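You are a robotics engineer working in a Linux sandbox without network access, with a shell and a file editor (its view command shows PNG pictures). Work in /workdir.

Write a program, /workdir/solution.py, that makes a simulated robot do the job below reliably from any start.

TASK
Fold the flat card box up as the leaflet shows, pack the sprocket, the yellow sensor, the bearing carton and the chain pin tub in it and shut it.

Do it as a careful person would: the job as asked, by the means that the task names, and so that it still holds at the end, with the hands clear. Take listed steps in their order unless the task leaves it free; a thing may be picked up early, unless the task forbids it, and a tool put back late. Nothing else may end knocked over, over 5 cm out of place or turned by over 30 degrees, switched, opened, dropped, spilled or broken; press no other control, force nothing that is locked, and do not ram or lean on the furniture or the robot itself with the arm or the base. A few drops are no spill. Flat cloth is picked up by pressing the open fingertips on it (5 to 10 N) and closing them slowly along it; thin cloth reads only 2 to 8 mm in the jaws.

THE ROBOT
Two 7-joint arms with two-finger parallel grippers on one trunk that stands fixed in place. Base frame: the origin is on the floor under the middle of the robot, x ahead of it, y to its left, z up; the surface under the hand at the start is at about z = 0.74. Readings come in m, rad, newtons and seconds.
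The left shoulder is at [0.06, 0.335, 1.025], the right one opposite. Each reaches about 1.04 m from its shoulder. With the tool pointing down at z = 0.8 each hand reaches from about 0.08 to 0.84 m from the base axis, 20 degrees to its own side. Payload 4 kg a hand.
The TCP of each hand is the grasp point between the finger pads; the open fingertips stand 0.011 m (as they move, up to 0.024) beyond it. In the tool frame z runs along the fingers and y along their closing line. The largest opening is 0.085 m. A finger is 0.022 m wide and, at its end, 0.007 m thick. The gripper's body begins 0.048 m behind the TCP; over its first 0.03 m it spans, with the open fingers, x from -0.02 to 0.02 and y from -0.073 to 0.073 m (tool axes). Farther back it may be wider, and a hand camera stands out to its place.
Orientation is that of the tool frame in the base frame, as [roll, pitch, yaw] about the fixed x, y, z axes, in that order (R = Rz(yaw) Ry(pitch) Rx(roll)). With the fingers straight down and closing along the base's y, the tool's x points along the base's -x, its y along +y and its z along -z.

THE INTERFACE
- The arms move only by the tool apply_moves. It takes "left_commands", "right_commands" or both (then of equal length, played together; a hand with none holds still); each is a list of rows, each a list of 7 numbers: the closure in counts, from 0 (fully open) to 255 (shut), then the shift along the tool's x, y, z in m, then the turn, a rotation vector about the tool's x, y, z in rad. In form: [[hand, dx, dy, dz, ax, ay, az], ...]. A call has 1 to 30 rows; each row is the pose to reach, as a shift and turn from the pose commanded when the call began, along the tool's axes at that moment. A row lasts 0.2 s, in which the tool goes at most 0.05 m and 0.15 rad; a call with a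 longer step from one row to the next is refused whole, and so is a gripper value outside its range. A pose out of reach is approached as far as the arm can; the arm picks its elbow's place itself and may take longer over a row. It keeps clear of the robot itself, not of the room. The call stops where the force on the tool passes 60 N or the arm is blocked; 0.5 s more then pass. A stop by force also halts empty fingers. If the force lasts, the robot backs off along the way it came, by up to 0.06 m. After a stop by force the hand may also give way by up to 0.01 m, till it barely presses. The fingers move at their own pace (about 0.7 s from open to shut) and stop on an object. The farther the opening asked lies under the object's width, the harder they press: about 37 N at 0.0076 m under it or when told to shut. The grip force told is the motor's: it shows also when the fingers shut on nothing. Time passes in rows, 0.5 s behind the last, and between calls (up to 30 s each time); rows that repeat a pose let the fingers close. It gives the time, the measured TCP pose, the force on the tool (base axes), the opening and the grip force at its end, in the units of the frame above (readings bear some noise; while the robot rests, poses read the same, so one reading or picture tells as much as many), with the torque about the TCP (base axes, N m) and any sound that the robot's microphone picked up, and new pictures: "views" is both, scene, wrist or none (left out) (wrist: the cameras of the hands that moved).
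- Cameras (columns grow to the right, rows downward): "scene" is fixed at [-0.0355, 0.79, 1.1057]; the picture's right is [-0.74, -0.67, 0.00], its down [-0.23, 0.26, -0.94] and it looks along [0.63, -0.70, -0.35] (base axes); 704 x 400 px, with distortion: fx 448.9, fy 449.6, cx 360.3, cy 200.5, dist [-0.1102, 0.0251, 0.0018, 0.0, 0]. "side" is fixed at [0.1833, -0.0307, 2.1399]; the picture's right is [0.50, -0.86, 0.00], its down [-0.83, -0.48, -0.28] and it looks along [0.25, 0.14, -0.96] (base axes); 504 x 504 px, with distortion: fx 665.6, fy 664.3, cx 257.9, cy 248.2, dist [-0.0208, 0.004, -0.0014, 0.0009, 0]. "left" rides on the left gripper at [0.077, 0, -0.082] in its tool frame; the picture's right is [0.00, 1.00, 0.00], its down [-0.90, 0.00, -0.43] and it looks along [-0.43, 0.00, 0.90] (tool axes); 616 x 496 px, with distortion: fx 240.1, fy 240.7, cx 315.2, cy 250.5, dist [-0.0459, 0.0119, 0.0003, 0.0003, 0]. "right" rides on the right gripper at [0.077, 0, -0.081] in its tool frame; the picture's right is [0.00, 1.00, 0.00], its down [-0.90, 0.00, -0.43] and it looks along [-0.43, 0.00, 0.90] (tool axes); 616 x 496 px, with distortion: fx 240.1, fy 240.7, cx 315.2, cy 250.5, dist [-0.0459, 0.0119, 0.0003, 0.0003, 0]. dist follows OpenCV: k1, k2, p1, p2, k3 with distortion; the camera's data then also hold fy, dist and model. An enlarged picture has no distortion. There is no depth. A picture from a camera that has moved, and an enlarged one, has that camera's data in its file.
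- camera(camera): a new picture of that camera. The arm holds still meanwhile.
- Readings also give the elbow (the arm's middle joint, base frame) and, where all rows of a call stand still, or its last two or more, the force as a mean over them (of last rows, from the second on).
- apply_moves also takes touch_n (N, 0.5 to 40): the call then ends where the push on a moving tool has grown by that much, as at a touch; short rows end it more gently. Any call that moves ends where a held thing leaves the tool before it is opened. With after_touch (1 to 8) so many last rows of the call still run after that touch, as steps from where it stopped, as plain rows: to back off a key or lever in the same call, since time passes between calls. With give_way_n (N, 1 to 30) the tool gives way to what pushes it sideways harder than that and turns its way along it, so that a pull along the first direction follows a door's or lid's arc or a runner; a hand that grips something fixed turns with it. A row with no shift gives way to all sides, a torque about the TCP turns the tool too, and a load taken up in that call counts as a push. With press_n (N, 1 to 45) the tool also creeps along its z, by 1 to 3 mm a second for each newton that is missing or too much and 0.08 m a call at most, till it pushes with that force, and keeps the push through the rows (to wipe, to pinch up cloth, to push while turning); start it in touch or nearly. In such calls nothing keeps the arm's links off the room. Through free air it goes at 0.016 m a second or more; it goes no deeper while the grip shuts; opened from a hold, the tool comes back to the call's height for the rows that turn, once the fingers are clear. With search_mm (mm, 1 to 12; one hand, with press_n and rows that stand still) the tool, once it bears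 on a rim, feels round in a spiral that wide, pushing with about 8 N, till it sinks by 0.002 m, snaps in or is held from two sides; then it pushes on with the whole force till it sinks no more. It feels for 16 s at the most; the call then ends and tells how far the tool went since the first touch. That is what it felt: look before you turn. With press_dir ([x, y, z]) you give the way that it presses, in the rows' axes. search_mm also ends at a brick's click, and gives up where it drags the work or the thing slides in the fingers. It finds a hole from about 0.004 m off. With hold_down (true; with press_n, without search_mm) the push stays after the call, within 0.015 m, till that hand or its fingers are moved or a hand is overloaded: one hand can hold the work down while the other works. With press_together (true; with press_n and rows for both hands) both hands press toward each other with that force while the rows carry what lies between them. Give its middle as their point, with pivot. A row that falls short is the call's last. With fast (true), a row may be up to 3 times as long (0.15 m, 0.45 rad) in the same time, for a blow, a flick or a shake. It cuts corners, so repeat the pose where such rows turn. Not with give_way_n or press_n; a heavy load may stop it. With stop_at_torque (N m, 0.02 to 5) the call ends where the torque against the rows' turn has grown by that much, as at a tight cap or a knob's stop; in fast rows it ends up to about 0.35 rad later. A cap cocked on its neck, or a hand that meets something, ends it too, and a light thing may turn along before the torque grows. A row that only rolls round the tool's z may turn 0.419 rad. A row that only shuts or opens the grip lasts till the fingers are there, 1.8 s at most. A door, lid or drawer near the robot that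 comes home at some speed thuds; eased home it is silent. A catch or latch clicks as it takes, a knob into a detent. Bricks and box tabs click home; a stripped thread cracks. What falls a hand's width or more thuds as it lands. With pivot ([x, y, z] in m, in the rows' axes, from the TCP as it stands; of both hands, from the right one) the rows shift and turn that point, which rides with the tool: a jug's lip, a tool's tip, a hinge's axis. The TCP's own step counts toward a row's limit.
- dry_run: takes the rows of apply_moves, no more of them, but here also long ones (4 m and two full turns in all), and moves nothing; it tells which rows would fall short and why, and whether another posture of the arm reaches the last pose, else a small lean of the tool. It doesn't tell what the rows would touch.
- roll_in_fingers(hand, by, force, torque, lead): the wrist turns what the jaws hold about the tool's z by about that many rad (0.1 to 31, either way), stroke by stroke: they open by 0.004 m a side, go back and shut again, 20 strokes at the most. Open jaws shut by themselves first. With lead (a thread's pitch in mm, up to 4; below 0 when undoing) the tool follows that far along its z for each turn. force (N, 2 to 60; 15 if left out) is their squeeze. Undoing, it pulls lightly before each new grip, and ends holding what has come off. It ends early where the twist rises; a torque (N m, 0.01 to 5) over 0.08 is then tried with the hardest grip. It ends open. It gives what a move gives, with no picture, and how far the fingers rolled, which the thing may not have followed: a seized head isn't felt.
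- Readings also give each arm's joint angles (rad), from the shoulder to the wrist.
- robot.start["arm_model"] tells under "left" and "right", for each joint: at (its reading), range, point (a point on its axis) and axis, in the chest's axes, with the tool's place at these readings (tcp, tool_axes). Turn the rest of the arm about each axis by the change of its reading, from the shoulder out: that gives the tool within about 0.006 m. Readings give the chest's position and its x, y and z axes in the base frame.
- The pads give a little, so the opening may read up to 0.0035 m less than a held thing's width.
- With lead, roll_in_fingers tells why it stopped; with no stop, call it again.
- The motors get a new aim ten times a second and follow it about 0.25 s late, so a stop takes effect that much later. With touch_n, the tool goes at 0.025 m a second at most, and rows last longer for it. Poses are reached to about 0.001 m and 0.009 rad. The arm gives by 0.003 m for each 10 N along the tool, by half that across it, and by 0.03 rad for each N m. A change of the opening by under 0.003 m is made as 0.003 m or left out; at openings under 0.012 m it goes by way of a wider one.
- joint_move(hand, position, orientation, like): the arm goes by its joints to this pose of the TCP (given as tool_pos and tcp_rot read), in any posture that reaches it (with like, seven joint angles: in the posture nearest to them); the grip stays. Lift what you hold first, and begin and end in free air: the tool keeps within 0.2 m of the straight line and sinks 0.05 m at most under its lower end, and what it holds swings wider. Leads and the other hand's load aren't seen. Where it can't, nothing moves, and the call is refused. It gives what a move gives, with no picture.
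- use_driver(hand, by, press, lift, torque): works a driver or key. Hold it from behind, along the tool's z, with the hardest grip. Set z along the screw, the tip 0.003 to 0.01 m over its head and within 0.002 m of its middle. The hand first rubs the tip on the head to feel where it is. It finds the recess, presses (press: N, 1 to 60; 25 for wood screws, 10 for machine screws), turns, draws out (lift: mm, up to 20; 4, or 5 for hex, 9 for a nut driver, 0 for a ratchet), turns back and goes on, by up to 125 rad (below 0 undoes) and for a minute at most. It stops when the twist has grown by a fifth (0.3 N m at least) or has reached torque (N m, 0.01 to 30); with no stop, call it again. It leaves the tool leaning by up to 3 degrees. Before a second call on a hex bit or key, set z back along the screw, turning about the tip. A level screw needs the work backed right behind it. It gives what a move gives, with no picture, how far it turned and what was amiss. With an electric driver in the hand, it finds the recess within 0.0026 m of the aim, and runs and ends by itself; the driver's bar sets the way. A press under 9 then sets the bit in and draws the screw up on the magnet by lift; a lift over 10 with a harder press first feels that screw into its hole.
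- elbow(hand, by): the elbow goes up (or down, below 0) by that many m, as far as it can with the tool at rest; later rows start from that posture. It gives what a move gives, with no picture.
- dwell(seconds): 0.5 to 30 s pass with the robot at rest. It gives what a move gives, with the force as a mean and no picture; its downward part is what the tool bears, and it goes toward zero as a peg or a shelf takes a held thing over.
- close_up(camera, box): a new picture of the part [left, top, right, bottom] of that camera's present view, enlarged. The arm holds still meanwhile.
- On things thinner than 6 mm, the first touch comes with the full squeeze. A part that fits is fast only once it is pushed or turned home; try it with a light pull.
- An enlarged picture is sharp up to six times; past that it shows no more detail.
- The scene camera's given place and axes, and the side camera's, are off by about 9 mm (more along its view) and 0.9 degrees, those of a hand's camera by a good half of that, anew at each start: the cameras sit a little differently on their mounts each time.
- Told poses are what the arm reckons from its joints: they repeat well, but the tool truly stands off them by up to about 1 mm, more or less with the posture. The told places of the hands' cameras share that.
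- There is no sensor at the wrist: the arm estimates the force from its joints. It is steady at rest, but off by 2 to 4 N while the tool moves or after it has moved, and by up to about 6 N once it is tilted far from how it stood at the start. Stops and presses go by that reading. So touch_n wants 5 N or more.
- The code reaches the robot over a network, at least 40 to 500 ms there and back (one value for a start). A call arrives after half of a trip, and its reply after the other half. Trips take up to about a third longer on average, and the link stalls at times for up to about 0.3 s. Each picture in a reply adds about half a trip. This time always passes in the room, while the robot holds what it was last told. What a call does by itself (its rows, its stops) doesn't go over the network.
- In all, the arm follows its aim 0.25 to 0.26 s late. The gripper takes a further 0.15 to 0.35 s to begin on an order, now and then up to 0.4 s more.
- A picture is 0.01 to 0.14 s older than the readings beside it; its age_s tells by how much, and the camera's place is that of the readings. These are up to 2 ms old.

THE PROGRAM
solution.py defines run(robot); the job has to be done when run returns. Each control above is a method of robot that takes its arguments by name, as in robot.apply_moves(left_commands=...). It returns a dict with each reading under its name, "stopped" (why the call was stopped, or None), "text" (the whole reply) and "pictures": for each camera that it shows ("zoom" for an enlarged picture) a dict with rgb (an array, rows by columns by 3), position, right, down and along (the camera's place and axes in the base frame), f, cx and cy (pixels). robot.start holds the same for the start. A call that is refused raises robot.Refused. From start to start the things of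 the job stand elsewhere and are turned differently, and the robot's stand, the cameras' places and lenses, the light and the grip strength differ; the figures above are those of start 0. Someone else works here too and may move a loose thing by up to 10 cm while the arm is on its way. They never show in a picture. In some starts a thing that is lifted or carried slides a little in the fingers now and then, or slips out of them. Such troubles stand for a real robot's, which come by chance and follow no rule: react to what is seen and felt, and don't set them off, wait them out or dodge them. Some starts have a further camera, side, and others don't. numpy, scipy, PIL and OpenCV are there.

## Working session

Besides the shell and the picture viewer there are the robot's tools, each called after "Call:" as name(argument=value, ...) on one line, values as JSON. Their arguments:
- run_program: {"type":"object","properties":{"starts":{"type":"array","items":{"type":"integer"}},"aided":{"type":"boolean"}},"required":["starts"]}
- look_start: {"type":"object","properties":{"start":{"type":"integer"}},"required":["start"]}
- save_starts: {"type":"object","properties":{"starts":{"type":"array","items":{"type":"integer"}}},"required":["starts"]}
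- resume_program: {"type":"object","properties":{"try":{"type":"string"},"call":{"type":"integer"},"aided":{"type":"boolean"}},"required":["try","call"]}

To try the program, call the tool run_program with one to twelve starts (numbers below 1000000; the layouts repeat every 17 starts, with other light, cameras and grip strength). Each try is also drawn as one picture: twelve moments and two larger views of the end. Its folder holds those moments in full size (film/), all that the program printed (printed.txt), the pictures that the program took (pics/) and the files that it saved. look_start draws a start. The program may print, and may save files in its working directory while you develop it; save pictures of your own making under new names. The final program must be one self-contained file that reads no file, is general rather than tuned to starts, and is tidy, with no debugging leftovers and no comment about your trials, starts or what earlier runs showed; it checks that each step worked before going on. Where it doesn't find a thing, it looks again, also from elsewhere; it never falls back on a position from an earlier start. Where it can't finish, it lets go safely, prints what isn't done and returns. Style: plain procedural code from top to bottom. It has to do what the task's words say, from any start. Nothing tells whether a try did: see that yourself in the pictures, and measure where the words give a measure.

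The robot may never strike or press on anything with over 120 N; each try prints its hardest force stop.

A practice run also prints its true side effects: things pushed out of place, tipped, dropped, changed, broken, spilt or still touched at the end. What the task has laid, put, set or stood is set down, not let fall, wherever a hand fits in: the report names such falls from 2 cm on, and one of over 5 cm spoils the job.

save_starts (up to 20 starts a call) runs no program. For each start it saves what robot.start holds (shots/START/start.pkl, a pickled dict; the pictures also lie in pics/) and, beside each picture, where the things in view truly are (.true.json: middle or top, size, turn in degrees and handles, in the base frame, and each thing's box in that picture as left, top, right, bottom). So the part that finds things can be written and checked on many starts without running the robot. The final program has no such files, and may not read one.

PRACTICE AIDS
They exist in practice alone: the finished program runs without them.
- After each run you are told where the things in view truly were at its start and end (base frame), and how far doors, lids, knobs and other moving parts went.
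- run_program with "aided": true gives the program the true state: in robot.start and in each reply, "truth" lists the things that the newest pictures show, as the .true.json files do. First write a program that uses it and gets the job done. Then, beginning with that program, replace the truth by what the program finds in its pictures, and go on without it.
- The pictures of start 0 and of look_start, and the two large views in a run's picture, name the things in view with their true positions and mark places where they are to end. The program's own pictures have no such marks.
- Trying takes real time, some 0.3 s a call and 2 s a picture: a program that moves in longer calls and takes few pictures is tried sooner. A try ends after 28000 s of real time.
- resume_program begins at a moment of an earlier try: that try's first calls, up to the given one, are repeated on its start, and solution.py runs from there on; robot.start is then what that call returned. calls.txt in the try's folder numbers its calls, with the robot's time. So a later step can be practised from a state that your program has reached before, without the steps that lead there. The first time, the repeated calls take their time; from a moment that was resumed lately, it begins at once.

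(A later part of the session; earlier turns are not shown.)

View /workdir/tmp/m_side.jpg

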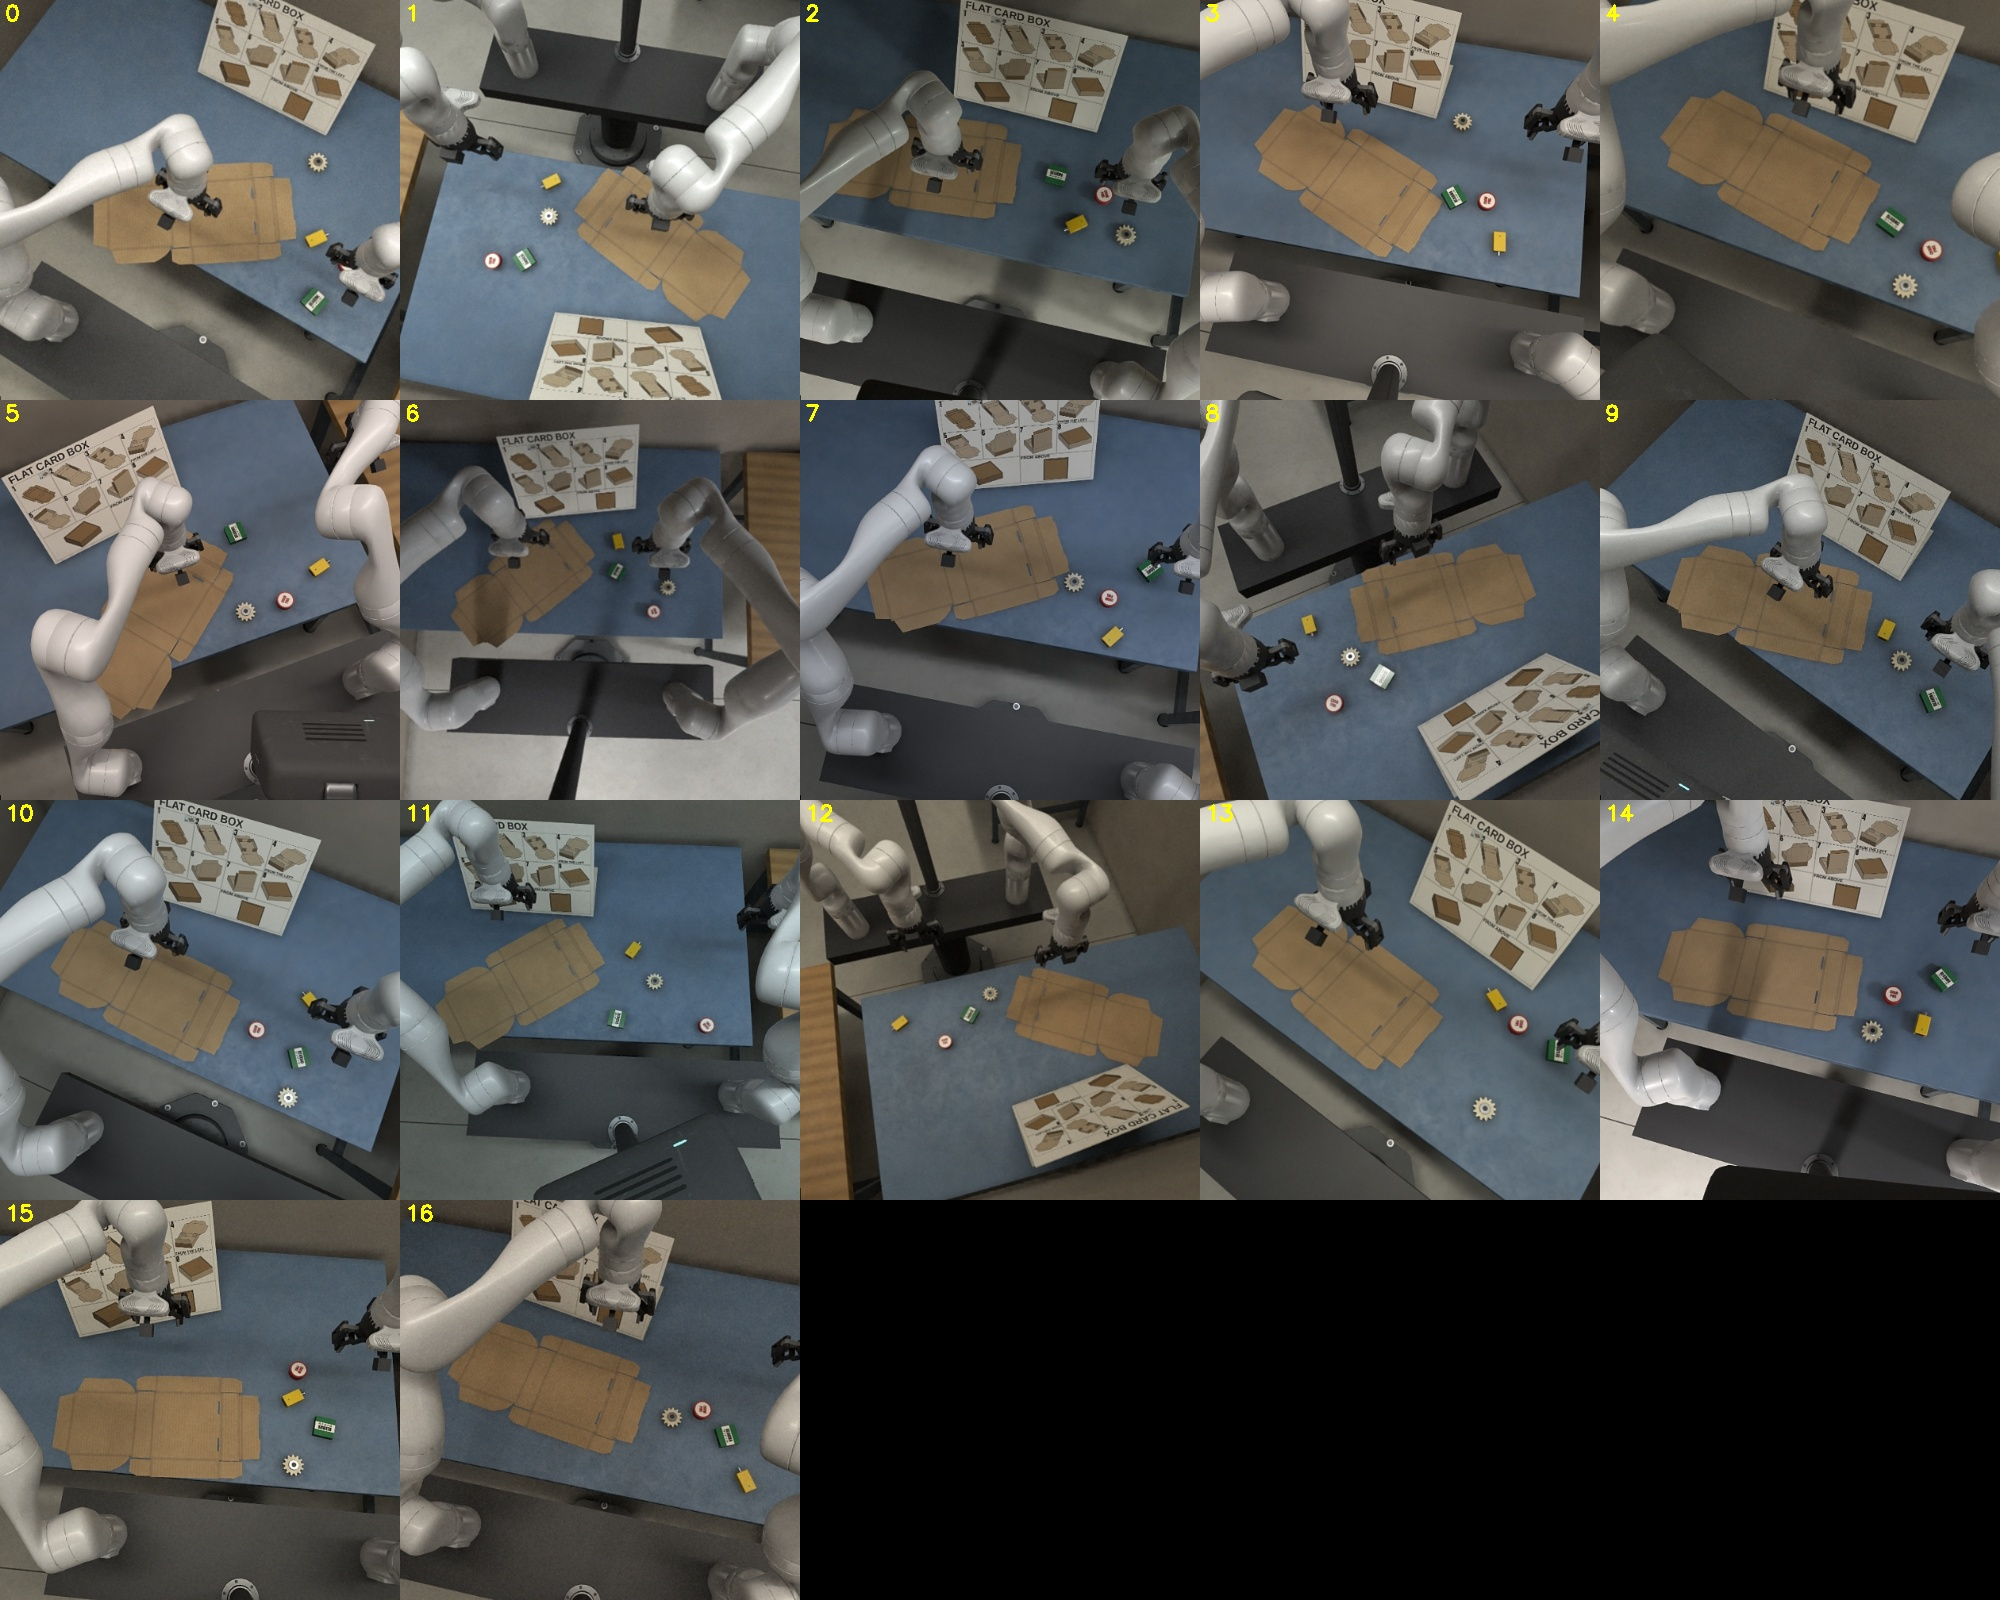

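View /workdir/tmp/m_left.jpg

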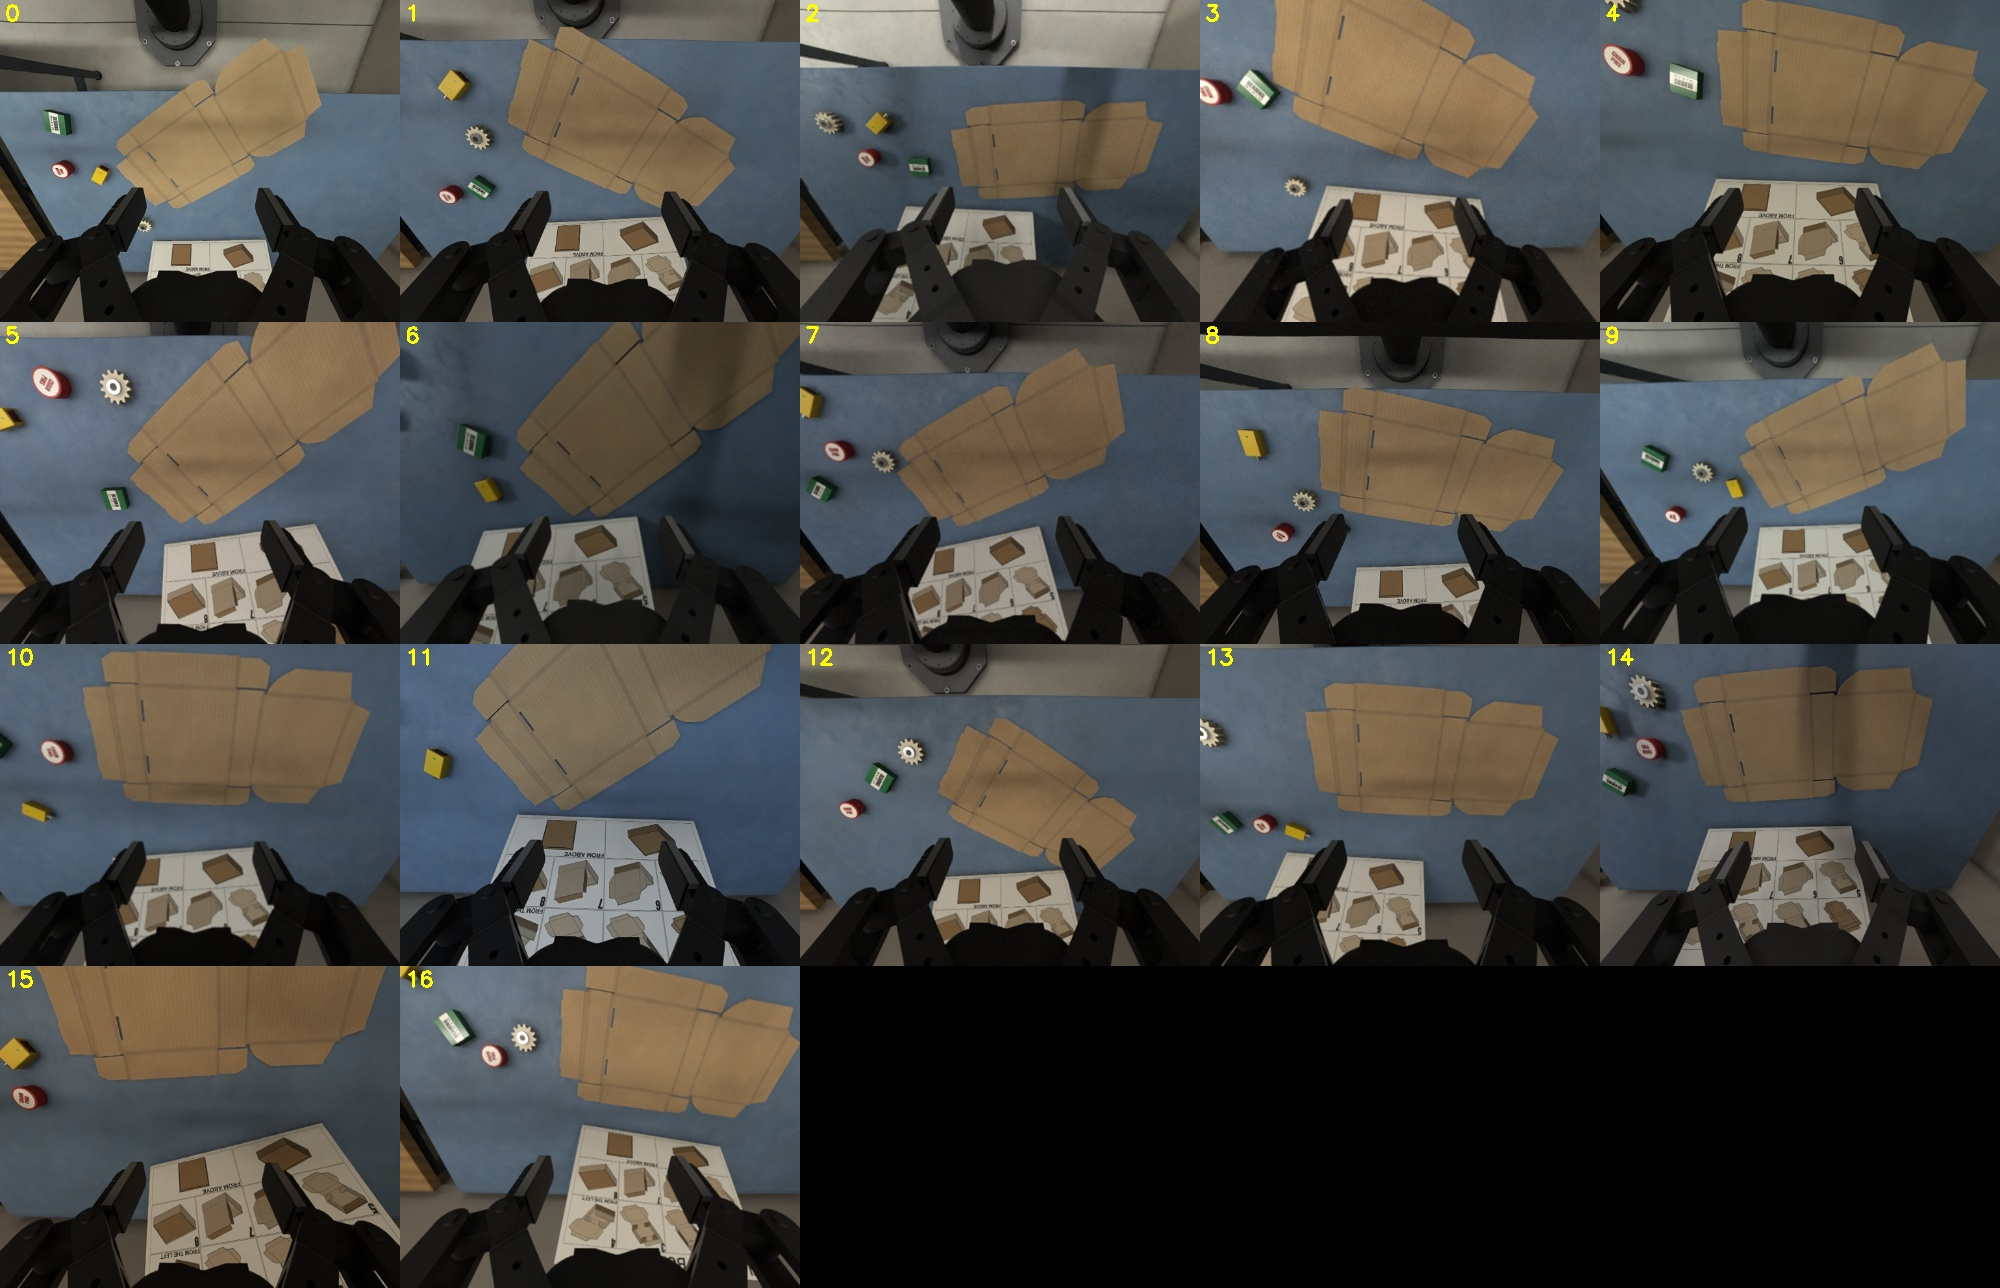

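View /workdir/tmp/m_scene.jpg

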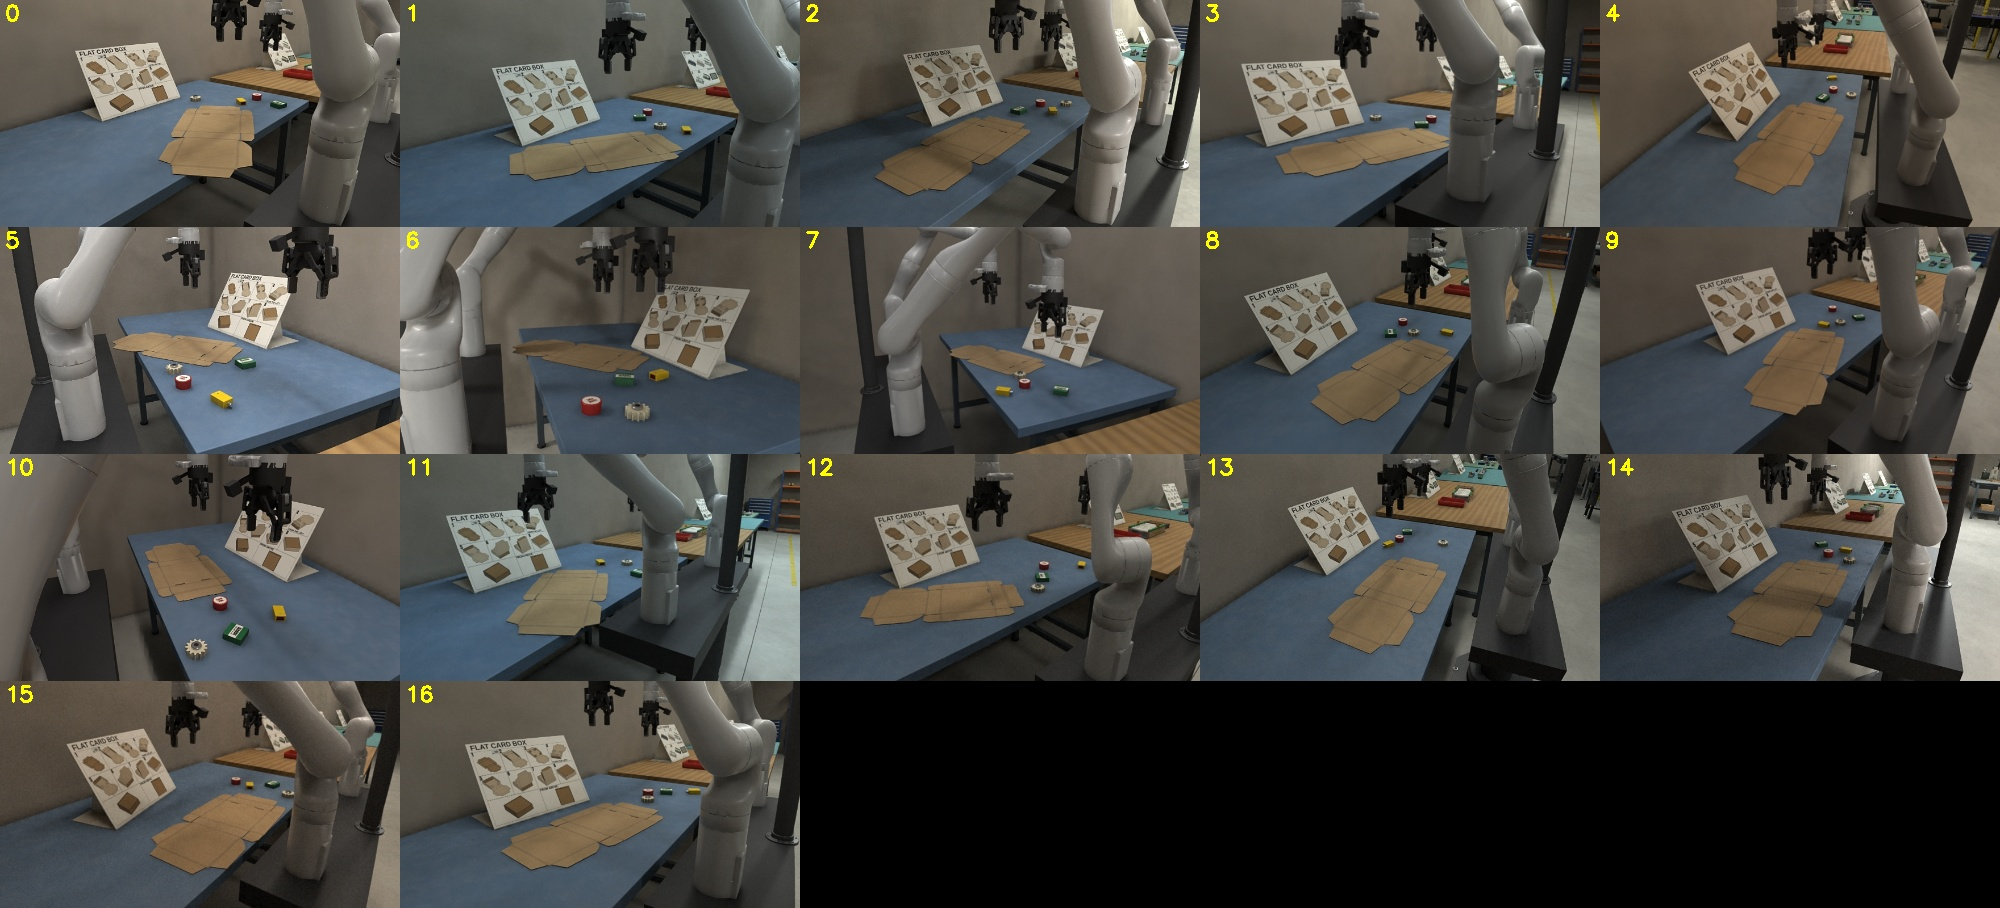

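```bash
cd /workdir; cat > solution.py <<'E'
import numpy as np, json
def run(robot):
    print([m for m in dir(robot) if not m.startswith('_')])
    for t in robot.start.get('truth',[]): print(t)
    r=robot.close_up(camera='side', box=[190,0,420,170])
    print(r['text'])
    print({k:v for k,v in r['pictures']['zoom'].items() if k!='rgb'}, r['pictures']['zoom']['rgb'].shape)
    for b in ([190,0,300,90],[290,10,410,110],[190,50,300,140],[290,70,410,170]):
        robot.close_up(camera='side', box=b)
    r=robot.close_up(camera='scene', box=[170,70,340,230])
E
```

```text
(no output)
```

Call:
run_program(starts=[2], aided=true)

```text
start 2: the program ran to its end; ended at 2 s after 6 calls; force stops 0; side effects: none; picture: runs/002_start2/film.png
truly, at the start (base frame, m): flat card box middle [0.527, 0.2, 0.741], turned 4.0 degrees; sprocket middle [0.433, -0.311, 0.752], turned -90.0 degrees; flat card box inside top [0.527, 0.202, 0.743], turned 4.0 degrees; yellow sensor middle [0.431, -0.173, 0.75], turned 37.0 degrees; bearing carton middle [0.556, -0.098, 0.75], turned -93.0 degrees; chain pin tub middle [0.528, -0.235, 0.753], turned -155.0 degrees; flat card box left side middle [0.411, 0.191, 0.741], turned to 0.0 degrees (shut 90.0, open 0.0); flat card box left front ear middle [0.42, 0.074, 0.741], turned to -0.0 degrees (shut 90.0, open 0.0); flat card box front wall middle [0.535, 0.084, 0.741], turned to -0.0 degrees (shut 90.0, open 0.0); flat card box wall top middle [0.537, 0.057, 0.741], turned to -0.0 degrees (shut 90.0, open 0.0); flat card box inner wall middle [0.539, 0.03, 0.741], turned to 0.0 degrees (shut 90.0, open 0.0); flat card box left back ear middle [0.403, 0.306, 0.741], turned to 0.0 degrees (shut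 90.0, open 0.0); flat card box back wall middle [0.518, 0.315, 0.741], turned to -0.0 degrees (shut 90.0, open 0.0); flat card box right side middle [0.642, 0.208, 0.741], turned to 0.0 degrees (shut 90.0, open 0.0); flat card box right front ear middle [0.65, 0.091, 0.741], turned to -0.0 degrees (shut 90.0, open 0.0); flat card box right back ear middle [0.633, 0.323, 0.741], turned to 0.0 degrees (shut 90.0, open 0.0)
truly, at the end (base frame, m): flat card box middle [0.527, 0.2, 0.741], turned 4.0 degrees; sprocket middle [0.433, -0.311, 0.752], turned -90.0 degrees; flat card box inside top [0.527, 0.202, 0.743], turned 4.0 degrees; yellow sensor middle [0.431, -0.173, 0.75], turned 37.0 degrees; bearing carton middle [0.556, -0.098, 0.75], turned -93.0 degrees; chain pin tub middle [0.528, -0.235, 0.753], turned -155.0 degrees; flat card box left side middle [0.411, 0.191, 0.741], turned to 0.0 degrees (shut 90.0, open 0.0); flat card box left front ear middle [0.42, 0.074, 0.741], turned to -0.0 degrees (shut 90.0, open 0.0); flat card box front wall middle [0.535, 0.084, 0.741], turned to -0.0 degrees (shut 90.0, open 0.0); flat card box wall top middle [0.537, 0.057, 0.741], turned to -0.0 degrees (shut 90.0, open 0.0); flat card box inner wall middle [0.539, 0.03, 0.741], turned to 0.0 degrees (shut 90.0, open 0.0); flat card box left back ear middle [0.403, 0.306, 0.741], turned to 0.0 degrees (shut 90.0, open 0.0); flat card box back wall middle [0.518, 0.315, 0.741], turned to -0.0 degrees (shut 90.0, open 0.0); flat card box right side middle [0.642, 0.208, 0.741], turned to 0.0 degrees (shut 90.0, open 0.0); flat card box right front ear middle [0.65, 0.091, 0.741], turned to -0.0 degrees (shut 90.0, open 0.0); flat card box right back ear middle [0.633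, 0.323, 0.741], turned to 0.0 degrees (shut 90.0, open 0.0)
truly, parts that move: flat card box left side turns from 90 (shut) to 0 (open) degrees: 0 at the start, 0 to 0 on the way, 0 at the end; flat card box left front ear turns from 90 (shut) to 0 (open) degrees: -0 at the start, -0 to -0 on the way, -0 at the end; flat card box front wall turns from 90 (shut) to 0 (open) degrees: -0 at the start, -0 to -0 on the way, -0 at the end; flat card box wall top turns from 90 (shut) to 0 (open) degrees: -0 at the start, -0 to -0 on the way, -0 at the end; flat card box inner wall turns from 90 (shut) to 0 (open) degrees: 0 at the start, 0 to 0 on the way, 0 at the end; flat card box left back ear turns from 90 (shut) to 0 (open) degrees: 0 at the start, 0 to 0 on the way, 0 at the end; flat card box back wall turns from 90 (shut) to 0 (open) degrees: -0 at the start, -0 to -0 on the way, -0 at the end; flat card box right side turns from 90 (shut) to 0 (open) degrees: 0 at the start, 0 to 0 on the way, 0 at the end
0.74, 0.76]}
{'name': 'chain pin tub', 'centre': [0.528, -0.235, 0.753], 'size': [0.048, 0.048, 0.027], 'yaw': -155.0, 'tilt': 0, 'foot_top_z': [0.74, 0.767]}
{'name': 'flat card box left side', 'centre': [0.411, 0.191, 0.741], 'moves': 'turns', 'axis': [-0.07, 1.0, 0.0], 'pivot': [0.435, 0.193, 0.741], 'now': 0.0, 'shut_open': [90.0, 0.0]}
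{'name': 'flat card box left front ear', 'centre': [0.42, 0.074, 0.741], 'handles': [[0.431, 0.052, 0.741]], 'moves': 'turns', 'axis': [-1.0, -0.07, 0.0], 'pivot': [0.417, 0.103, 0.741], 'now': -0.0, 'shut_open': [90.0, 0.0]}
{'name': 'flat card box front wall', 'centre': [0.535, 0.084, 0.741], 'moves': 'turns', 'axis': [-1.0, -0.07, 0.0], 'pivot': [0.533, 0.108, 0.741], 'now': -0.0, 'shut_open': [90.0, 0.0]}
{'name': 'flat card box wall top', 'centre': [0.537, 0.057, 0.741], 'moves': 'turns', 'axis': [-1.0, -0.07, 0.0], 'pivot': [0.537, 0.061, 0.741], 'now': -0.0, 'shut_open': [90.0, 0.0]}
{'name': 'flat card box inner wall', 'centre': [0.539, 0.03, 0.741], 'handles': [[0.54, 0.015, 0.741]], 'moves': 'turns', 'axis': [-1.0, -0.07, 0.0], 'pivot': [0.537, 0.054, 0.741], 'now': 0.0, 'shut_open': [90.0, 0.0]}
{'name': 'flat card box left back ear', 'centre': [0.403, 0.306, 0.741], 'handles': [[0.411, 0.327, 0.741]], 'moves': 'turns', 'axis': [1.0, 0.07, 0.0], 'pivot': [0.404, 0.279, 0.741], 'now': 0.0, 'shut_open': [90.0, 0.0]}
{'name': 'flat card box back wall', 'centre': [0.518, 0.315, 0.741], 'moves': 'turns', 'axis': [1.0, 0.07, 0.0], 'pivot': [0.52, 0.291, 0.741], 'now': -0.0, 'shut_open': [90.0, 0.0]}
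{'name': 'flat card box right side', 'centre': [0.642, 0.208, 0.741], 'moves': 'turns', 'axis': [0.07, -1.0, 0.0], 'pivot': [0.618, 0.206, 0.741], 'now': 0.0, 'shut_open': [90.0, 0.0]}
{'name': 'flat card box right front ear', 'centre': [0.65, 0.091, 0.741], 'handles': [[0.648, 0.068, 0.741]], 'moves': 'turns', 'axis': [-1.0, -0.07, 0.0], 'pivot': [0.649, 0.12, 0.741], 'now': -0.0, 'shut_open': [90.0, 0.0]}
{'name': 'flat card box right back ear', 'centre': [0.633, 0.323, 0.741], 'handles': [[0.628, 0.343, 0.741]], 'moves': 'turns', 'axis': [1.0, 0.07, 0.0], 'pivot': [0.636, 0.296, 0.741], 'now': 0.0, 'shut_open': [90.0, 0.0]}
2.19 times; it has an f, cx and cy of its own
{'position': array([ 0.1044, -0.053 ,  2.1444]), 'right': array([ 0.2175, -0.9761,  0.    ]), 'down': array([-0.9433, -0.2102, -0.2569]), 'along': array([ 0.2507,  0.0559, -0.9664]), 'f': 1460.0, 'cx': 148.9, 'cy': 568.5, 'age_s': 0.117} (504, 504, 3)
```

```bash
cd /workdir; ls -R runs/002_start2; cat runs/002_start2/calls.txt; head -c 1200 runs/002_start2/printed.txt
```

```text
runs/002_start2:
calls.txt
film
film.png
pics
printed.txt
solution.py

runs/002_start2/film:
00_0s.png
01_0s.png
02_0s.png
03_0s.png
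04_0s.png
05_0s.png
06_2s.png
07_2s.png
08_2s.png
09_2s.png
10_2s.png
11_2s.png

runs/002_start2/pics:
000_left.json
000_left.png
000_right.json
000_right.png
000_scene.json
000_scene.png
000_side.json
000_side.png
001_zoom.json
001_zoom.png
002_zoom.json
002_zoom.png
003_zoom.json
003_zoom.png
004_zoom.json
004_zoom.png
005_zoom.json
005_zoom.png
006_zoom.json
006_zoom.png
1 0.1 s close_up
2 0.3 s close_up
3 0.6 s close_up
4 0.9 s close_up
5 1.2 s close_up
6 1.4 s close_up
['Refused', 'start']
{'name': 'flat card box', 'centre': [0.527, 0.2, 0.741], 'size': [0.183, 0.183, 0.003], 'yaw': 4.0, 'tilt': 0, 'foot_top_z': [0.74, 0.743]}
{'name': 'sprocket', 'centre': [0.433, -0.311, 0.752], 'size': [0.052, 0.053, 0.024], 'yaw': -90.0, 'tilt': 0, 'foot_top_z': [0.74, 0.764]}
{'name': 'flat card box inside', 'top': [0.527, 0.202, 0.743], 'size': [0.156, 0.146], 'yaw': 4.0}
{'name': 'yellow sensor', 'centre': [0.431, -0.173, 0.75], 'size': [0.032, 0.063, 0.021], 'yaw': 37.0, 'tilt': 0, 'foot_top_z': [0.74, 0.761]}
{'name': 'bearing carton', 'centre': [0.556, -0.098, 0.75], 'size': [0.052, 0.052, 0.02], 'yaw': -93.0, 'tilt': 0, 'foot_top_z': [0.74, 0.76]}
{'name': 'chain pin tub', 'centre': [0.528, -0.235, 0.753], 'size': [0.048, 0.048, 0.027], 'yaw': -155.0, 'tilt': 0, 'foot_top_z': [0.74, 0.767]}
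{'name': 'flat card box left side', 'centre': [0.411, 0.191, 0.741], 'moves': 'turns', 'axis': [-0.07, 1.0, 0.0], 'pivot': [0.435, 0.193, 0.741], 'now': 0.0, 'shut_open': [90.0, 0.0]}
{'name': 'flat card box left front ear', 'centre': [0.42, 0.074, 0.741], 'handles': [[0.431, 0.052, 0.741]], 'moves': 'turns', 'axis': [-1.0, -0.07, 0.0], 'pivot': [0.417, 0.103, 0.741
```

```bash
cd /workdir; python3 -c "
import cv2, numpy as np
ims=[cv2.imread(f'runs/002_start2/pics/00{i}_zoom.png') for i in range(2,6)]
M=np.vstack([np.hstack(ims[:2]),np.hstack(ims[2:])])
cv2.imwrite('tmp/a.png',cv2.resize(M,None,fx=1.5,fy=1.5,interpolation=cv2.INTER_CUBIC))"
```

```text
(no output)
```

View /workdir/tmp/a.png

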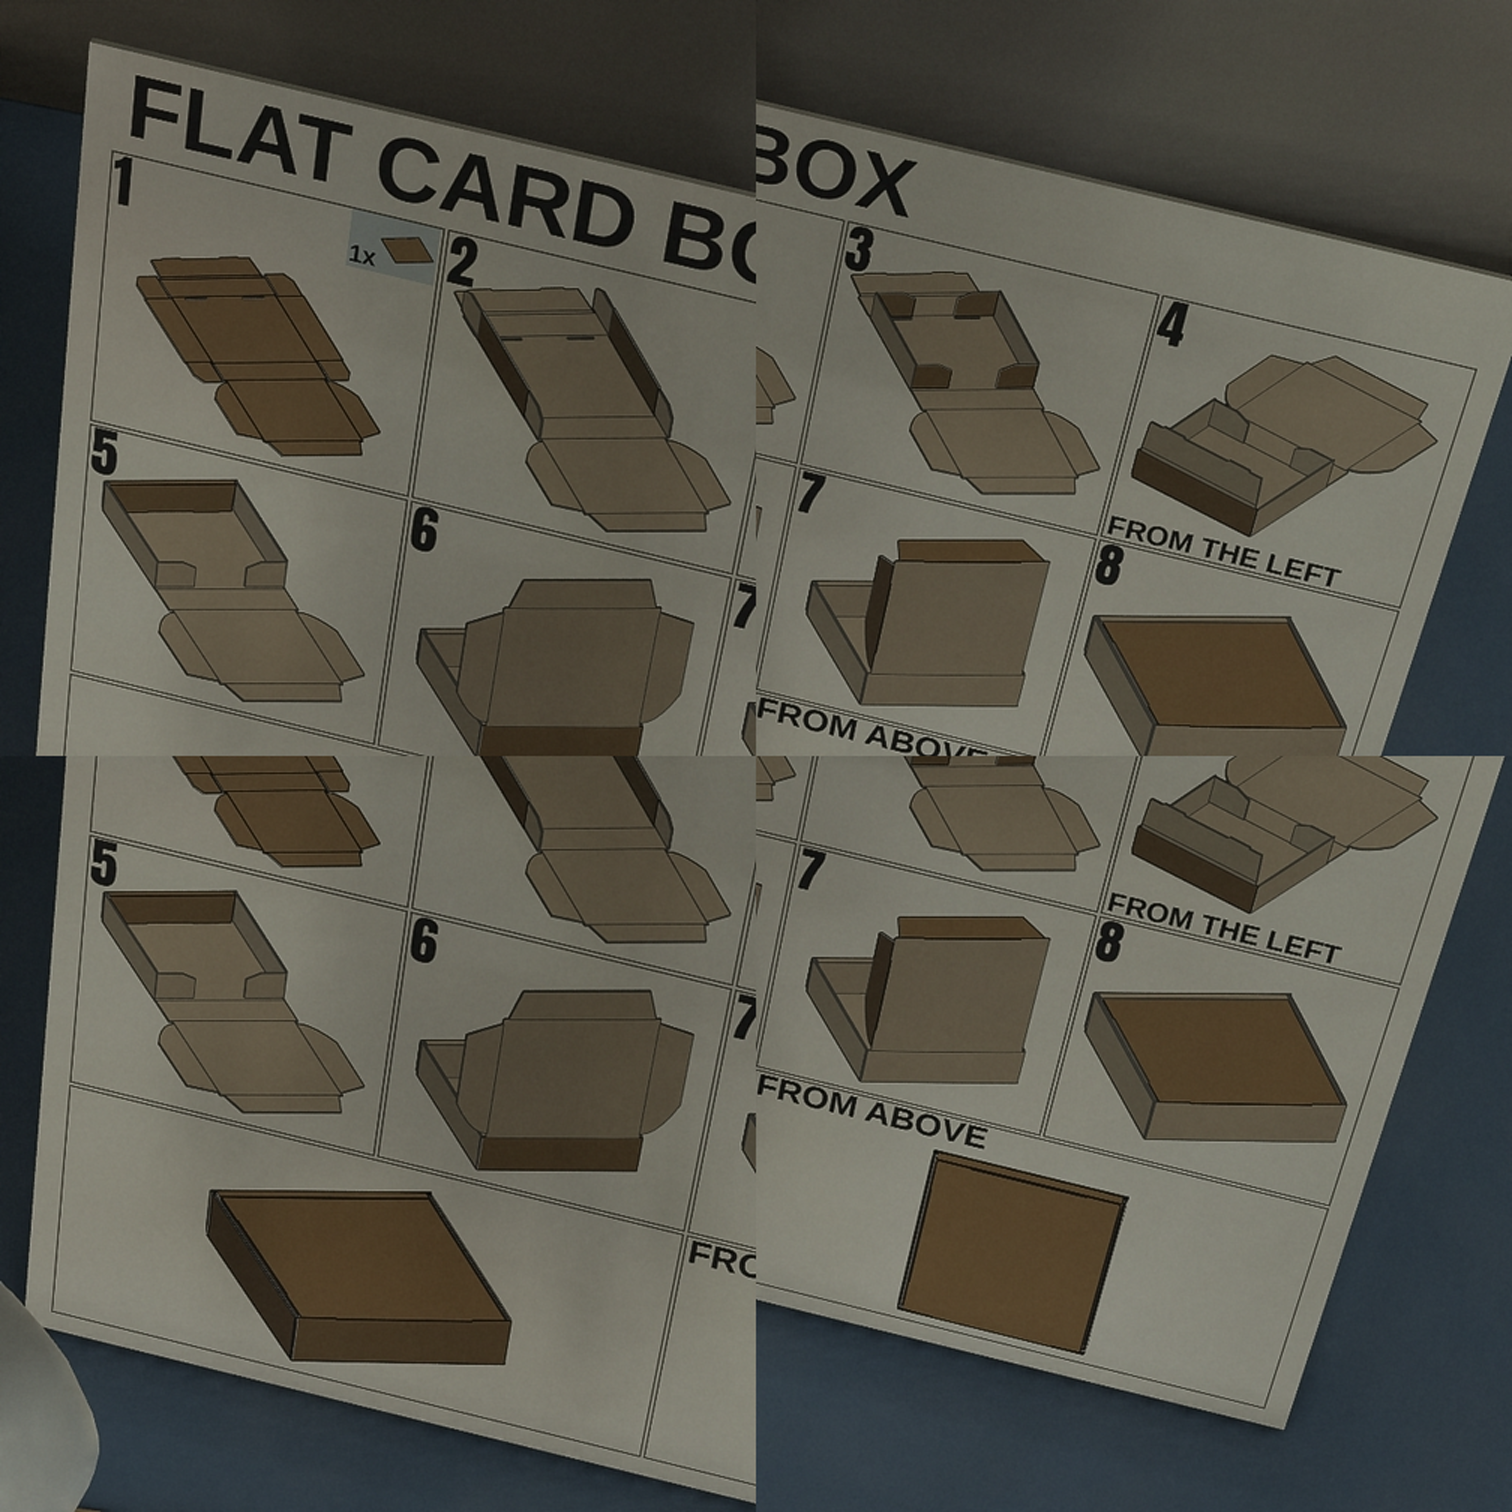

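```bash
cd /workdir; mkdir -p dev; cat > dev/lib0.py <<'E'
import time
import numpy as np
import cv2
from scipy.spatial.transform import Rotation as Rot, Slerp
np.set_printoptions(precision=4, suppress=True, linewidth=200)
S = {}
HANDS = ('left', 'right')
def A(*a): return np.array(a, float)
def unit(v): return np.asarray(v, float) / np.linalg.norm(v)
def rot(axis, deg): return Rot.from_rotvec(unit(axis) * np.radians(deg)).as_matrix()
def meas(h):
    r = S['r']
    return np.array(r[h + '_tool_pos'], float), Rot.from_euler('xyz', r[h + '_tcp_rot']).as_matrix()
def note(r):
    S['r'] = r
    for t in r.get('truth') or []:
        S['truth'][t['name'].replace('flat card box ', '')] = t
    return r
def begin(robot):
    S.update(robot=robot, truth={}, n=0, t0=time.time())
    note(robot.start)
    S['cmd'] = {h: meas(h) for h in HANDS}
    S['grip'] = {h: (255 if robot.start[h + '_grip_width'] < 0.01 else 0) for h in HANDS}
def setbox():
    b = S['truth']['flat card box']
    S['O'] = A(b['centre'][0], b['centre'][1], 0.74); S['B'] = rot([0, 0, 1], b['yaw'])
def W(p): return S['O'] + S['B'] @ (np.asarray(p, float) / 1000)
def L(p): return S['B'].T @ (np.asarray(p) - S['O']) * 1000
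def frame(z, x):
    z = unit(z); x = np.asarray(x, float); x = unit(x - z * (x @ z))
    return np.column_stack([x, np.cross(z, x), z])
def rows_for(h, way, step, turn):
    p0, R0 = S['cmd'][h]
    p, R, rows = p0, R0, []
    for q, Q in way:
        rv = Rot.from_matrix(R.T @ Q).as_rotvec()
        n = max(1, int(np.ceil(max(np.linalg.norm(q - p) / step, np.linalg.norm(rv) / turn) - 1e-6)))
        for k in range(1, n + 1):
            rows.append((p + (q - p) * k / n, R @ Rot.from_rotvec(rv * k / n).as_matrix()))
        p, R = q, Q
    return rows
def play(ways, step=0.04, turn=0.14, views='none', grip=None, **kw):
    rows = {h: rows_for(h, w, step, turn) for h, w in ways.items()}
    n = max(len(r) for r in rows.values())
    for h in rows:
        rows[h] += [rows[h][-1]] * (n - len(rows[h]))
    if grip: S['grip'].update(grip)
    for i in range(0, n, 30):
        args = {}
        for h in rows:
            p0, R0 = S['cmd'][h]
            args[h + '_commands'] = [[int(S['grip'][h]), *map(float, R0.T @ (p - p0)), *map(float, Rot.from_matrix(R0.T @ R).as_rotvec())] for p, R in rows[h][i:i + 30]]
        r = note(S['robot'].apply_moves(views=views if i + 30 >= n else 'none', **args, **kw))
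        S['n'] += 1
        for h in rows:
            S['cmd'][h] = meas(h) if (r['stopped'] or 'press_n' in kw) else rows[h][i:i + 30][-1]
        if r['stopped']:
            print('  STOPPED', r['stopped']); break
    return r
def go(h, p, R=None, **kw):
    return play({h: [(np.asarray(p, float), S['cmd'][h][1] if R is None else R)]}, **kw)
def shot(cam):
    S['n'] += 1
    return note(S['robot'].camera(camera=cam))['pictures'][cam]
def zoom(cam, box):
    S['n'] += 1
    return note(S['robot'].close_up(camera=cam, box=[int(b) for b in box]))['pictures']['zoom']
def project(c, P):
    d = np.atleast_2d(P) - c['position']
    z = d @ c['along']; x = d @ c['right'] / z; y = d @ c['down'] / z
    if c.get('dist') is not None:
        k1, k2, p1, p2, k3 = c['dist']; r2 = x * x + y * y; g = 1 + k1 * r2 + k2 * r2 ** 2 + k3 * r2 ** 3
        x, y = x * g + 2 * p1 * x * y + p2 * (r2 + 2 * x * x), y * g + p1 * (r2 + 2 * y * y) + 2 * p2 * x * y
    return np.column_stack([c['f'] * x + c['cx'], c.get('fy', c['f']) * y + c['cy']])
def peek(cam, p=(0, 0, 30), half=0.17):
    c = S.setdefault('cams', {}).get(cam) or S['robot'].start['pictures'].get(cam)
    if c is None: c = shot(cam)
    S['cams'][cam] = c
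    u = project(c, W(p))[0]; s = half * c['f'] / np.linalg.norm(W(p) - c['position'])
    hh, ww = c['rgb'].shape[:2]
    sy = s * hh / ww
    return zoom(cam, [max(0, u[0] - s), max(0, u[1] - sy), min(ww, u[0] + s), min(hh, u[1] + sy)])
def angles():
    tr = {t['name'].replace('flat card box ', ''): t for t in S['r'].get('truth') or []}
    b = tr.get('flat card box')
    s = ' '.join('%s=%.0f' % (''.join(w[0] for w in n.split()).upper() if ' ' in n else n, t['now']) for n, t in sorted(tr.items()) if 'now' in t)
    if b: s += ' | box %s yaw %s tilt %s' % (L(b['centre']).round(0), b['yaw'], b['tilt'])
    return s
def st(h, tag=''):
    r = S['r']
    print('#%d %s %s t=%.1f pos %s cmd %s F %s w %.4f' % (S['n'], tag, h, r['clock'], L(meas(h)[0]).round(1), L(S['cmd'][h][0]).round(1), (S['B'].T @ r[h + '_force']).round(1), r[h + '_grip_width']))
DOWN = np.diag([-1., 1, -1])
E
cat > dev/e1.py <<'E'
def run(robot):
    begin(robot); setbox()
    R = S['B'] @ DOWN
    Rv = S['B'] @ rot([0,1,0], 25.6) @ DOWN
    for v in (-90, 60, 230):
        r = go('left', W([30, v, 170]), Rv, views='wrist'); st('left')
        print(r['text'] if v == -90 else '')
        for b in ([60,20,310,220],[310,20,560,220],[60,180,310,380],[310,180,560,380]):
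            zoom('left', b)
    print(time.time()-S['t0'])
    r = go('left', W([0, 0, 100]), R, views='both', grip={'left':255}); st('left')
    r = go('left', W([0, 0, 40]), R); st('left')
    r = go('left', W([0, 0, 0]), R, touch_n=6, step=0.002); st('left'); print(r['text'])
    peek('scene')
    r = go('left', W([0, 0, 100]), R); st('left')
    print(time.time()-S['t0'])
E
cat > mk <<'E'
#!/bin/bash
cd /workdir; f=""; for n in "$@"; do f="$f dev/$n.py"; done; cat $f > solution.py; python3 -m py_compile solution.py && echo ok
E
chmod +x mk; ./mk lib0 e1
```

```text
ok
```

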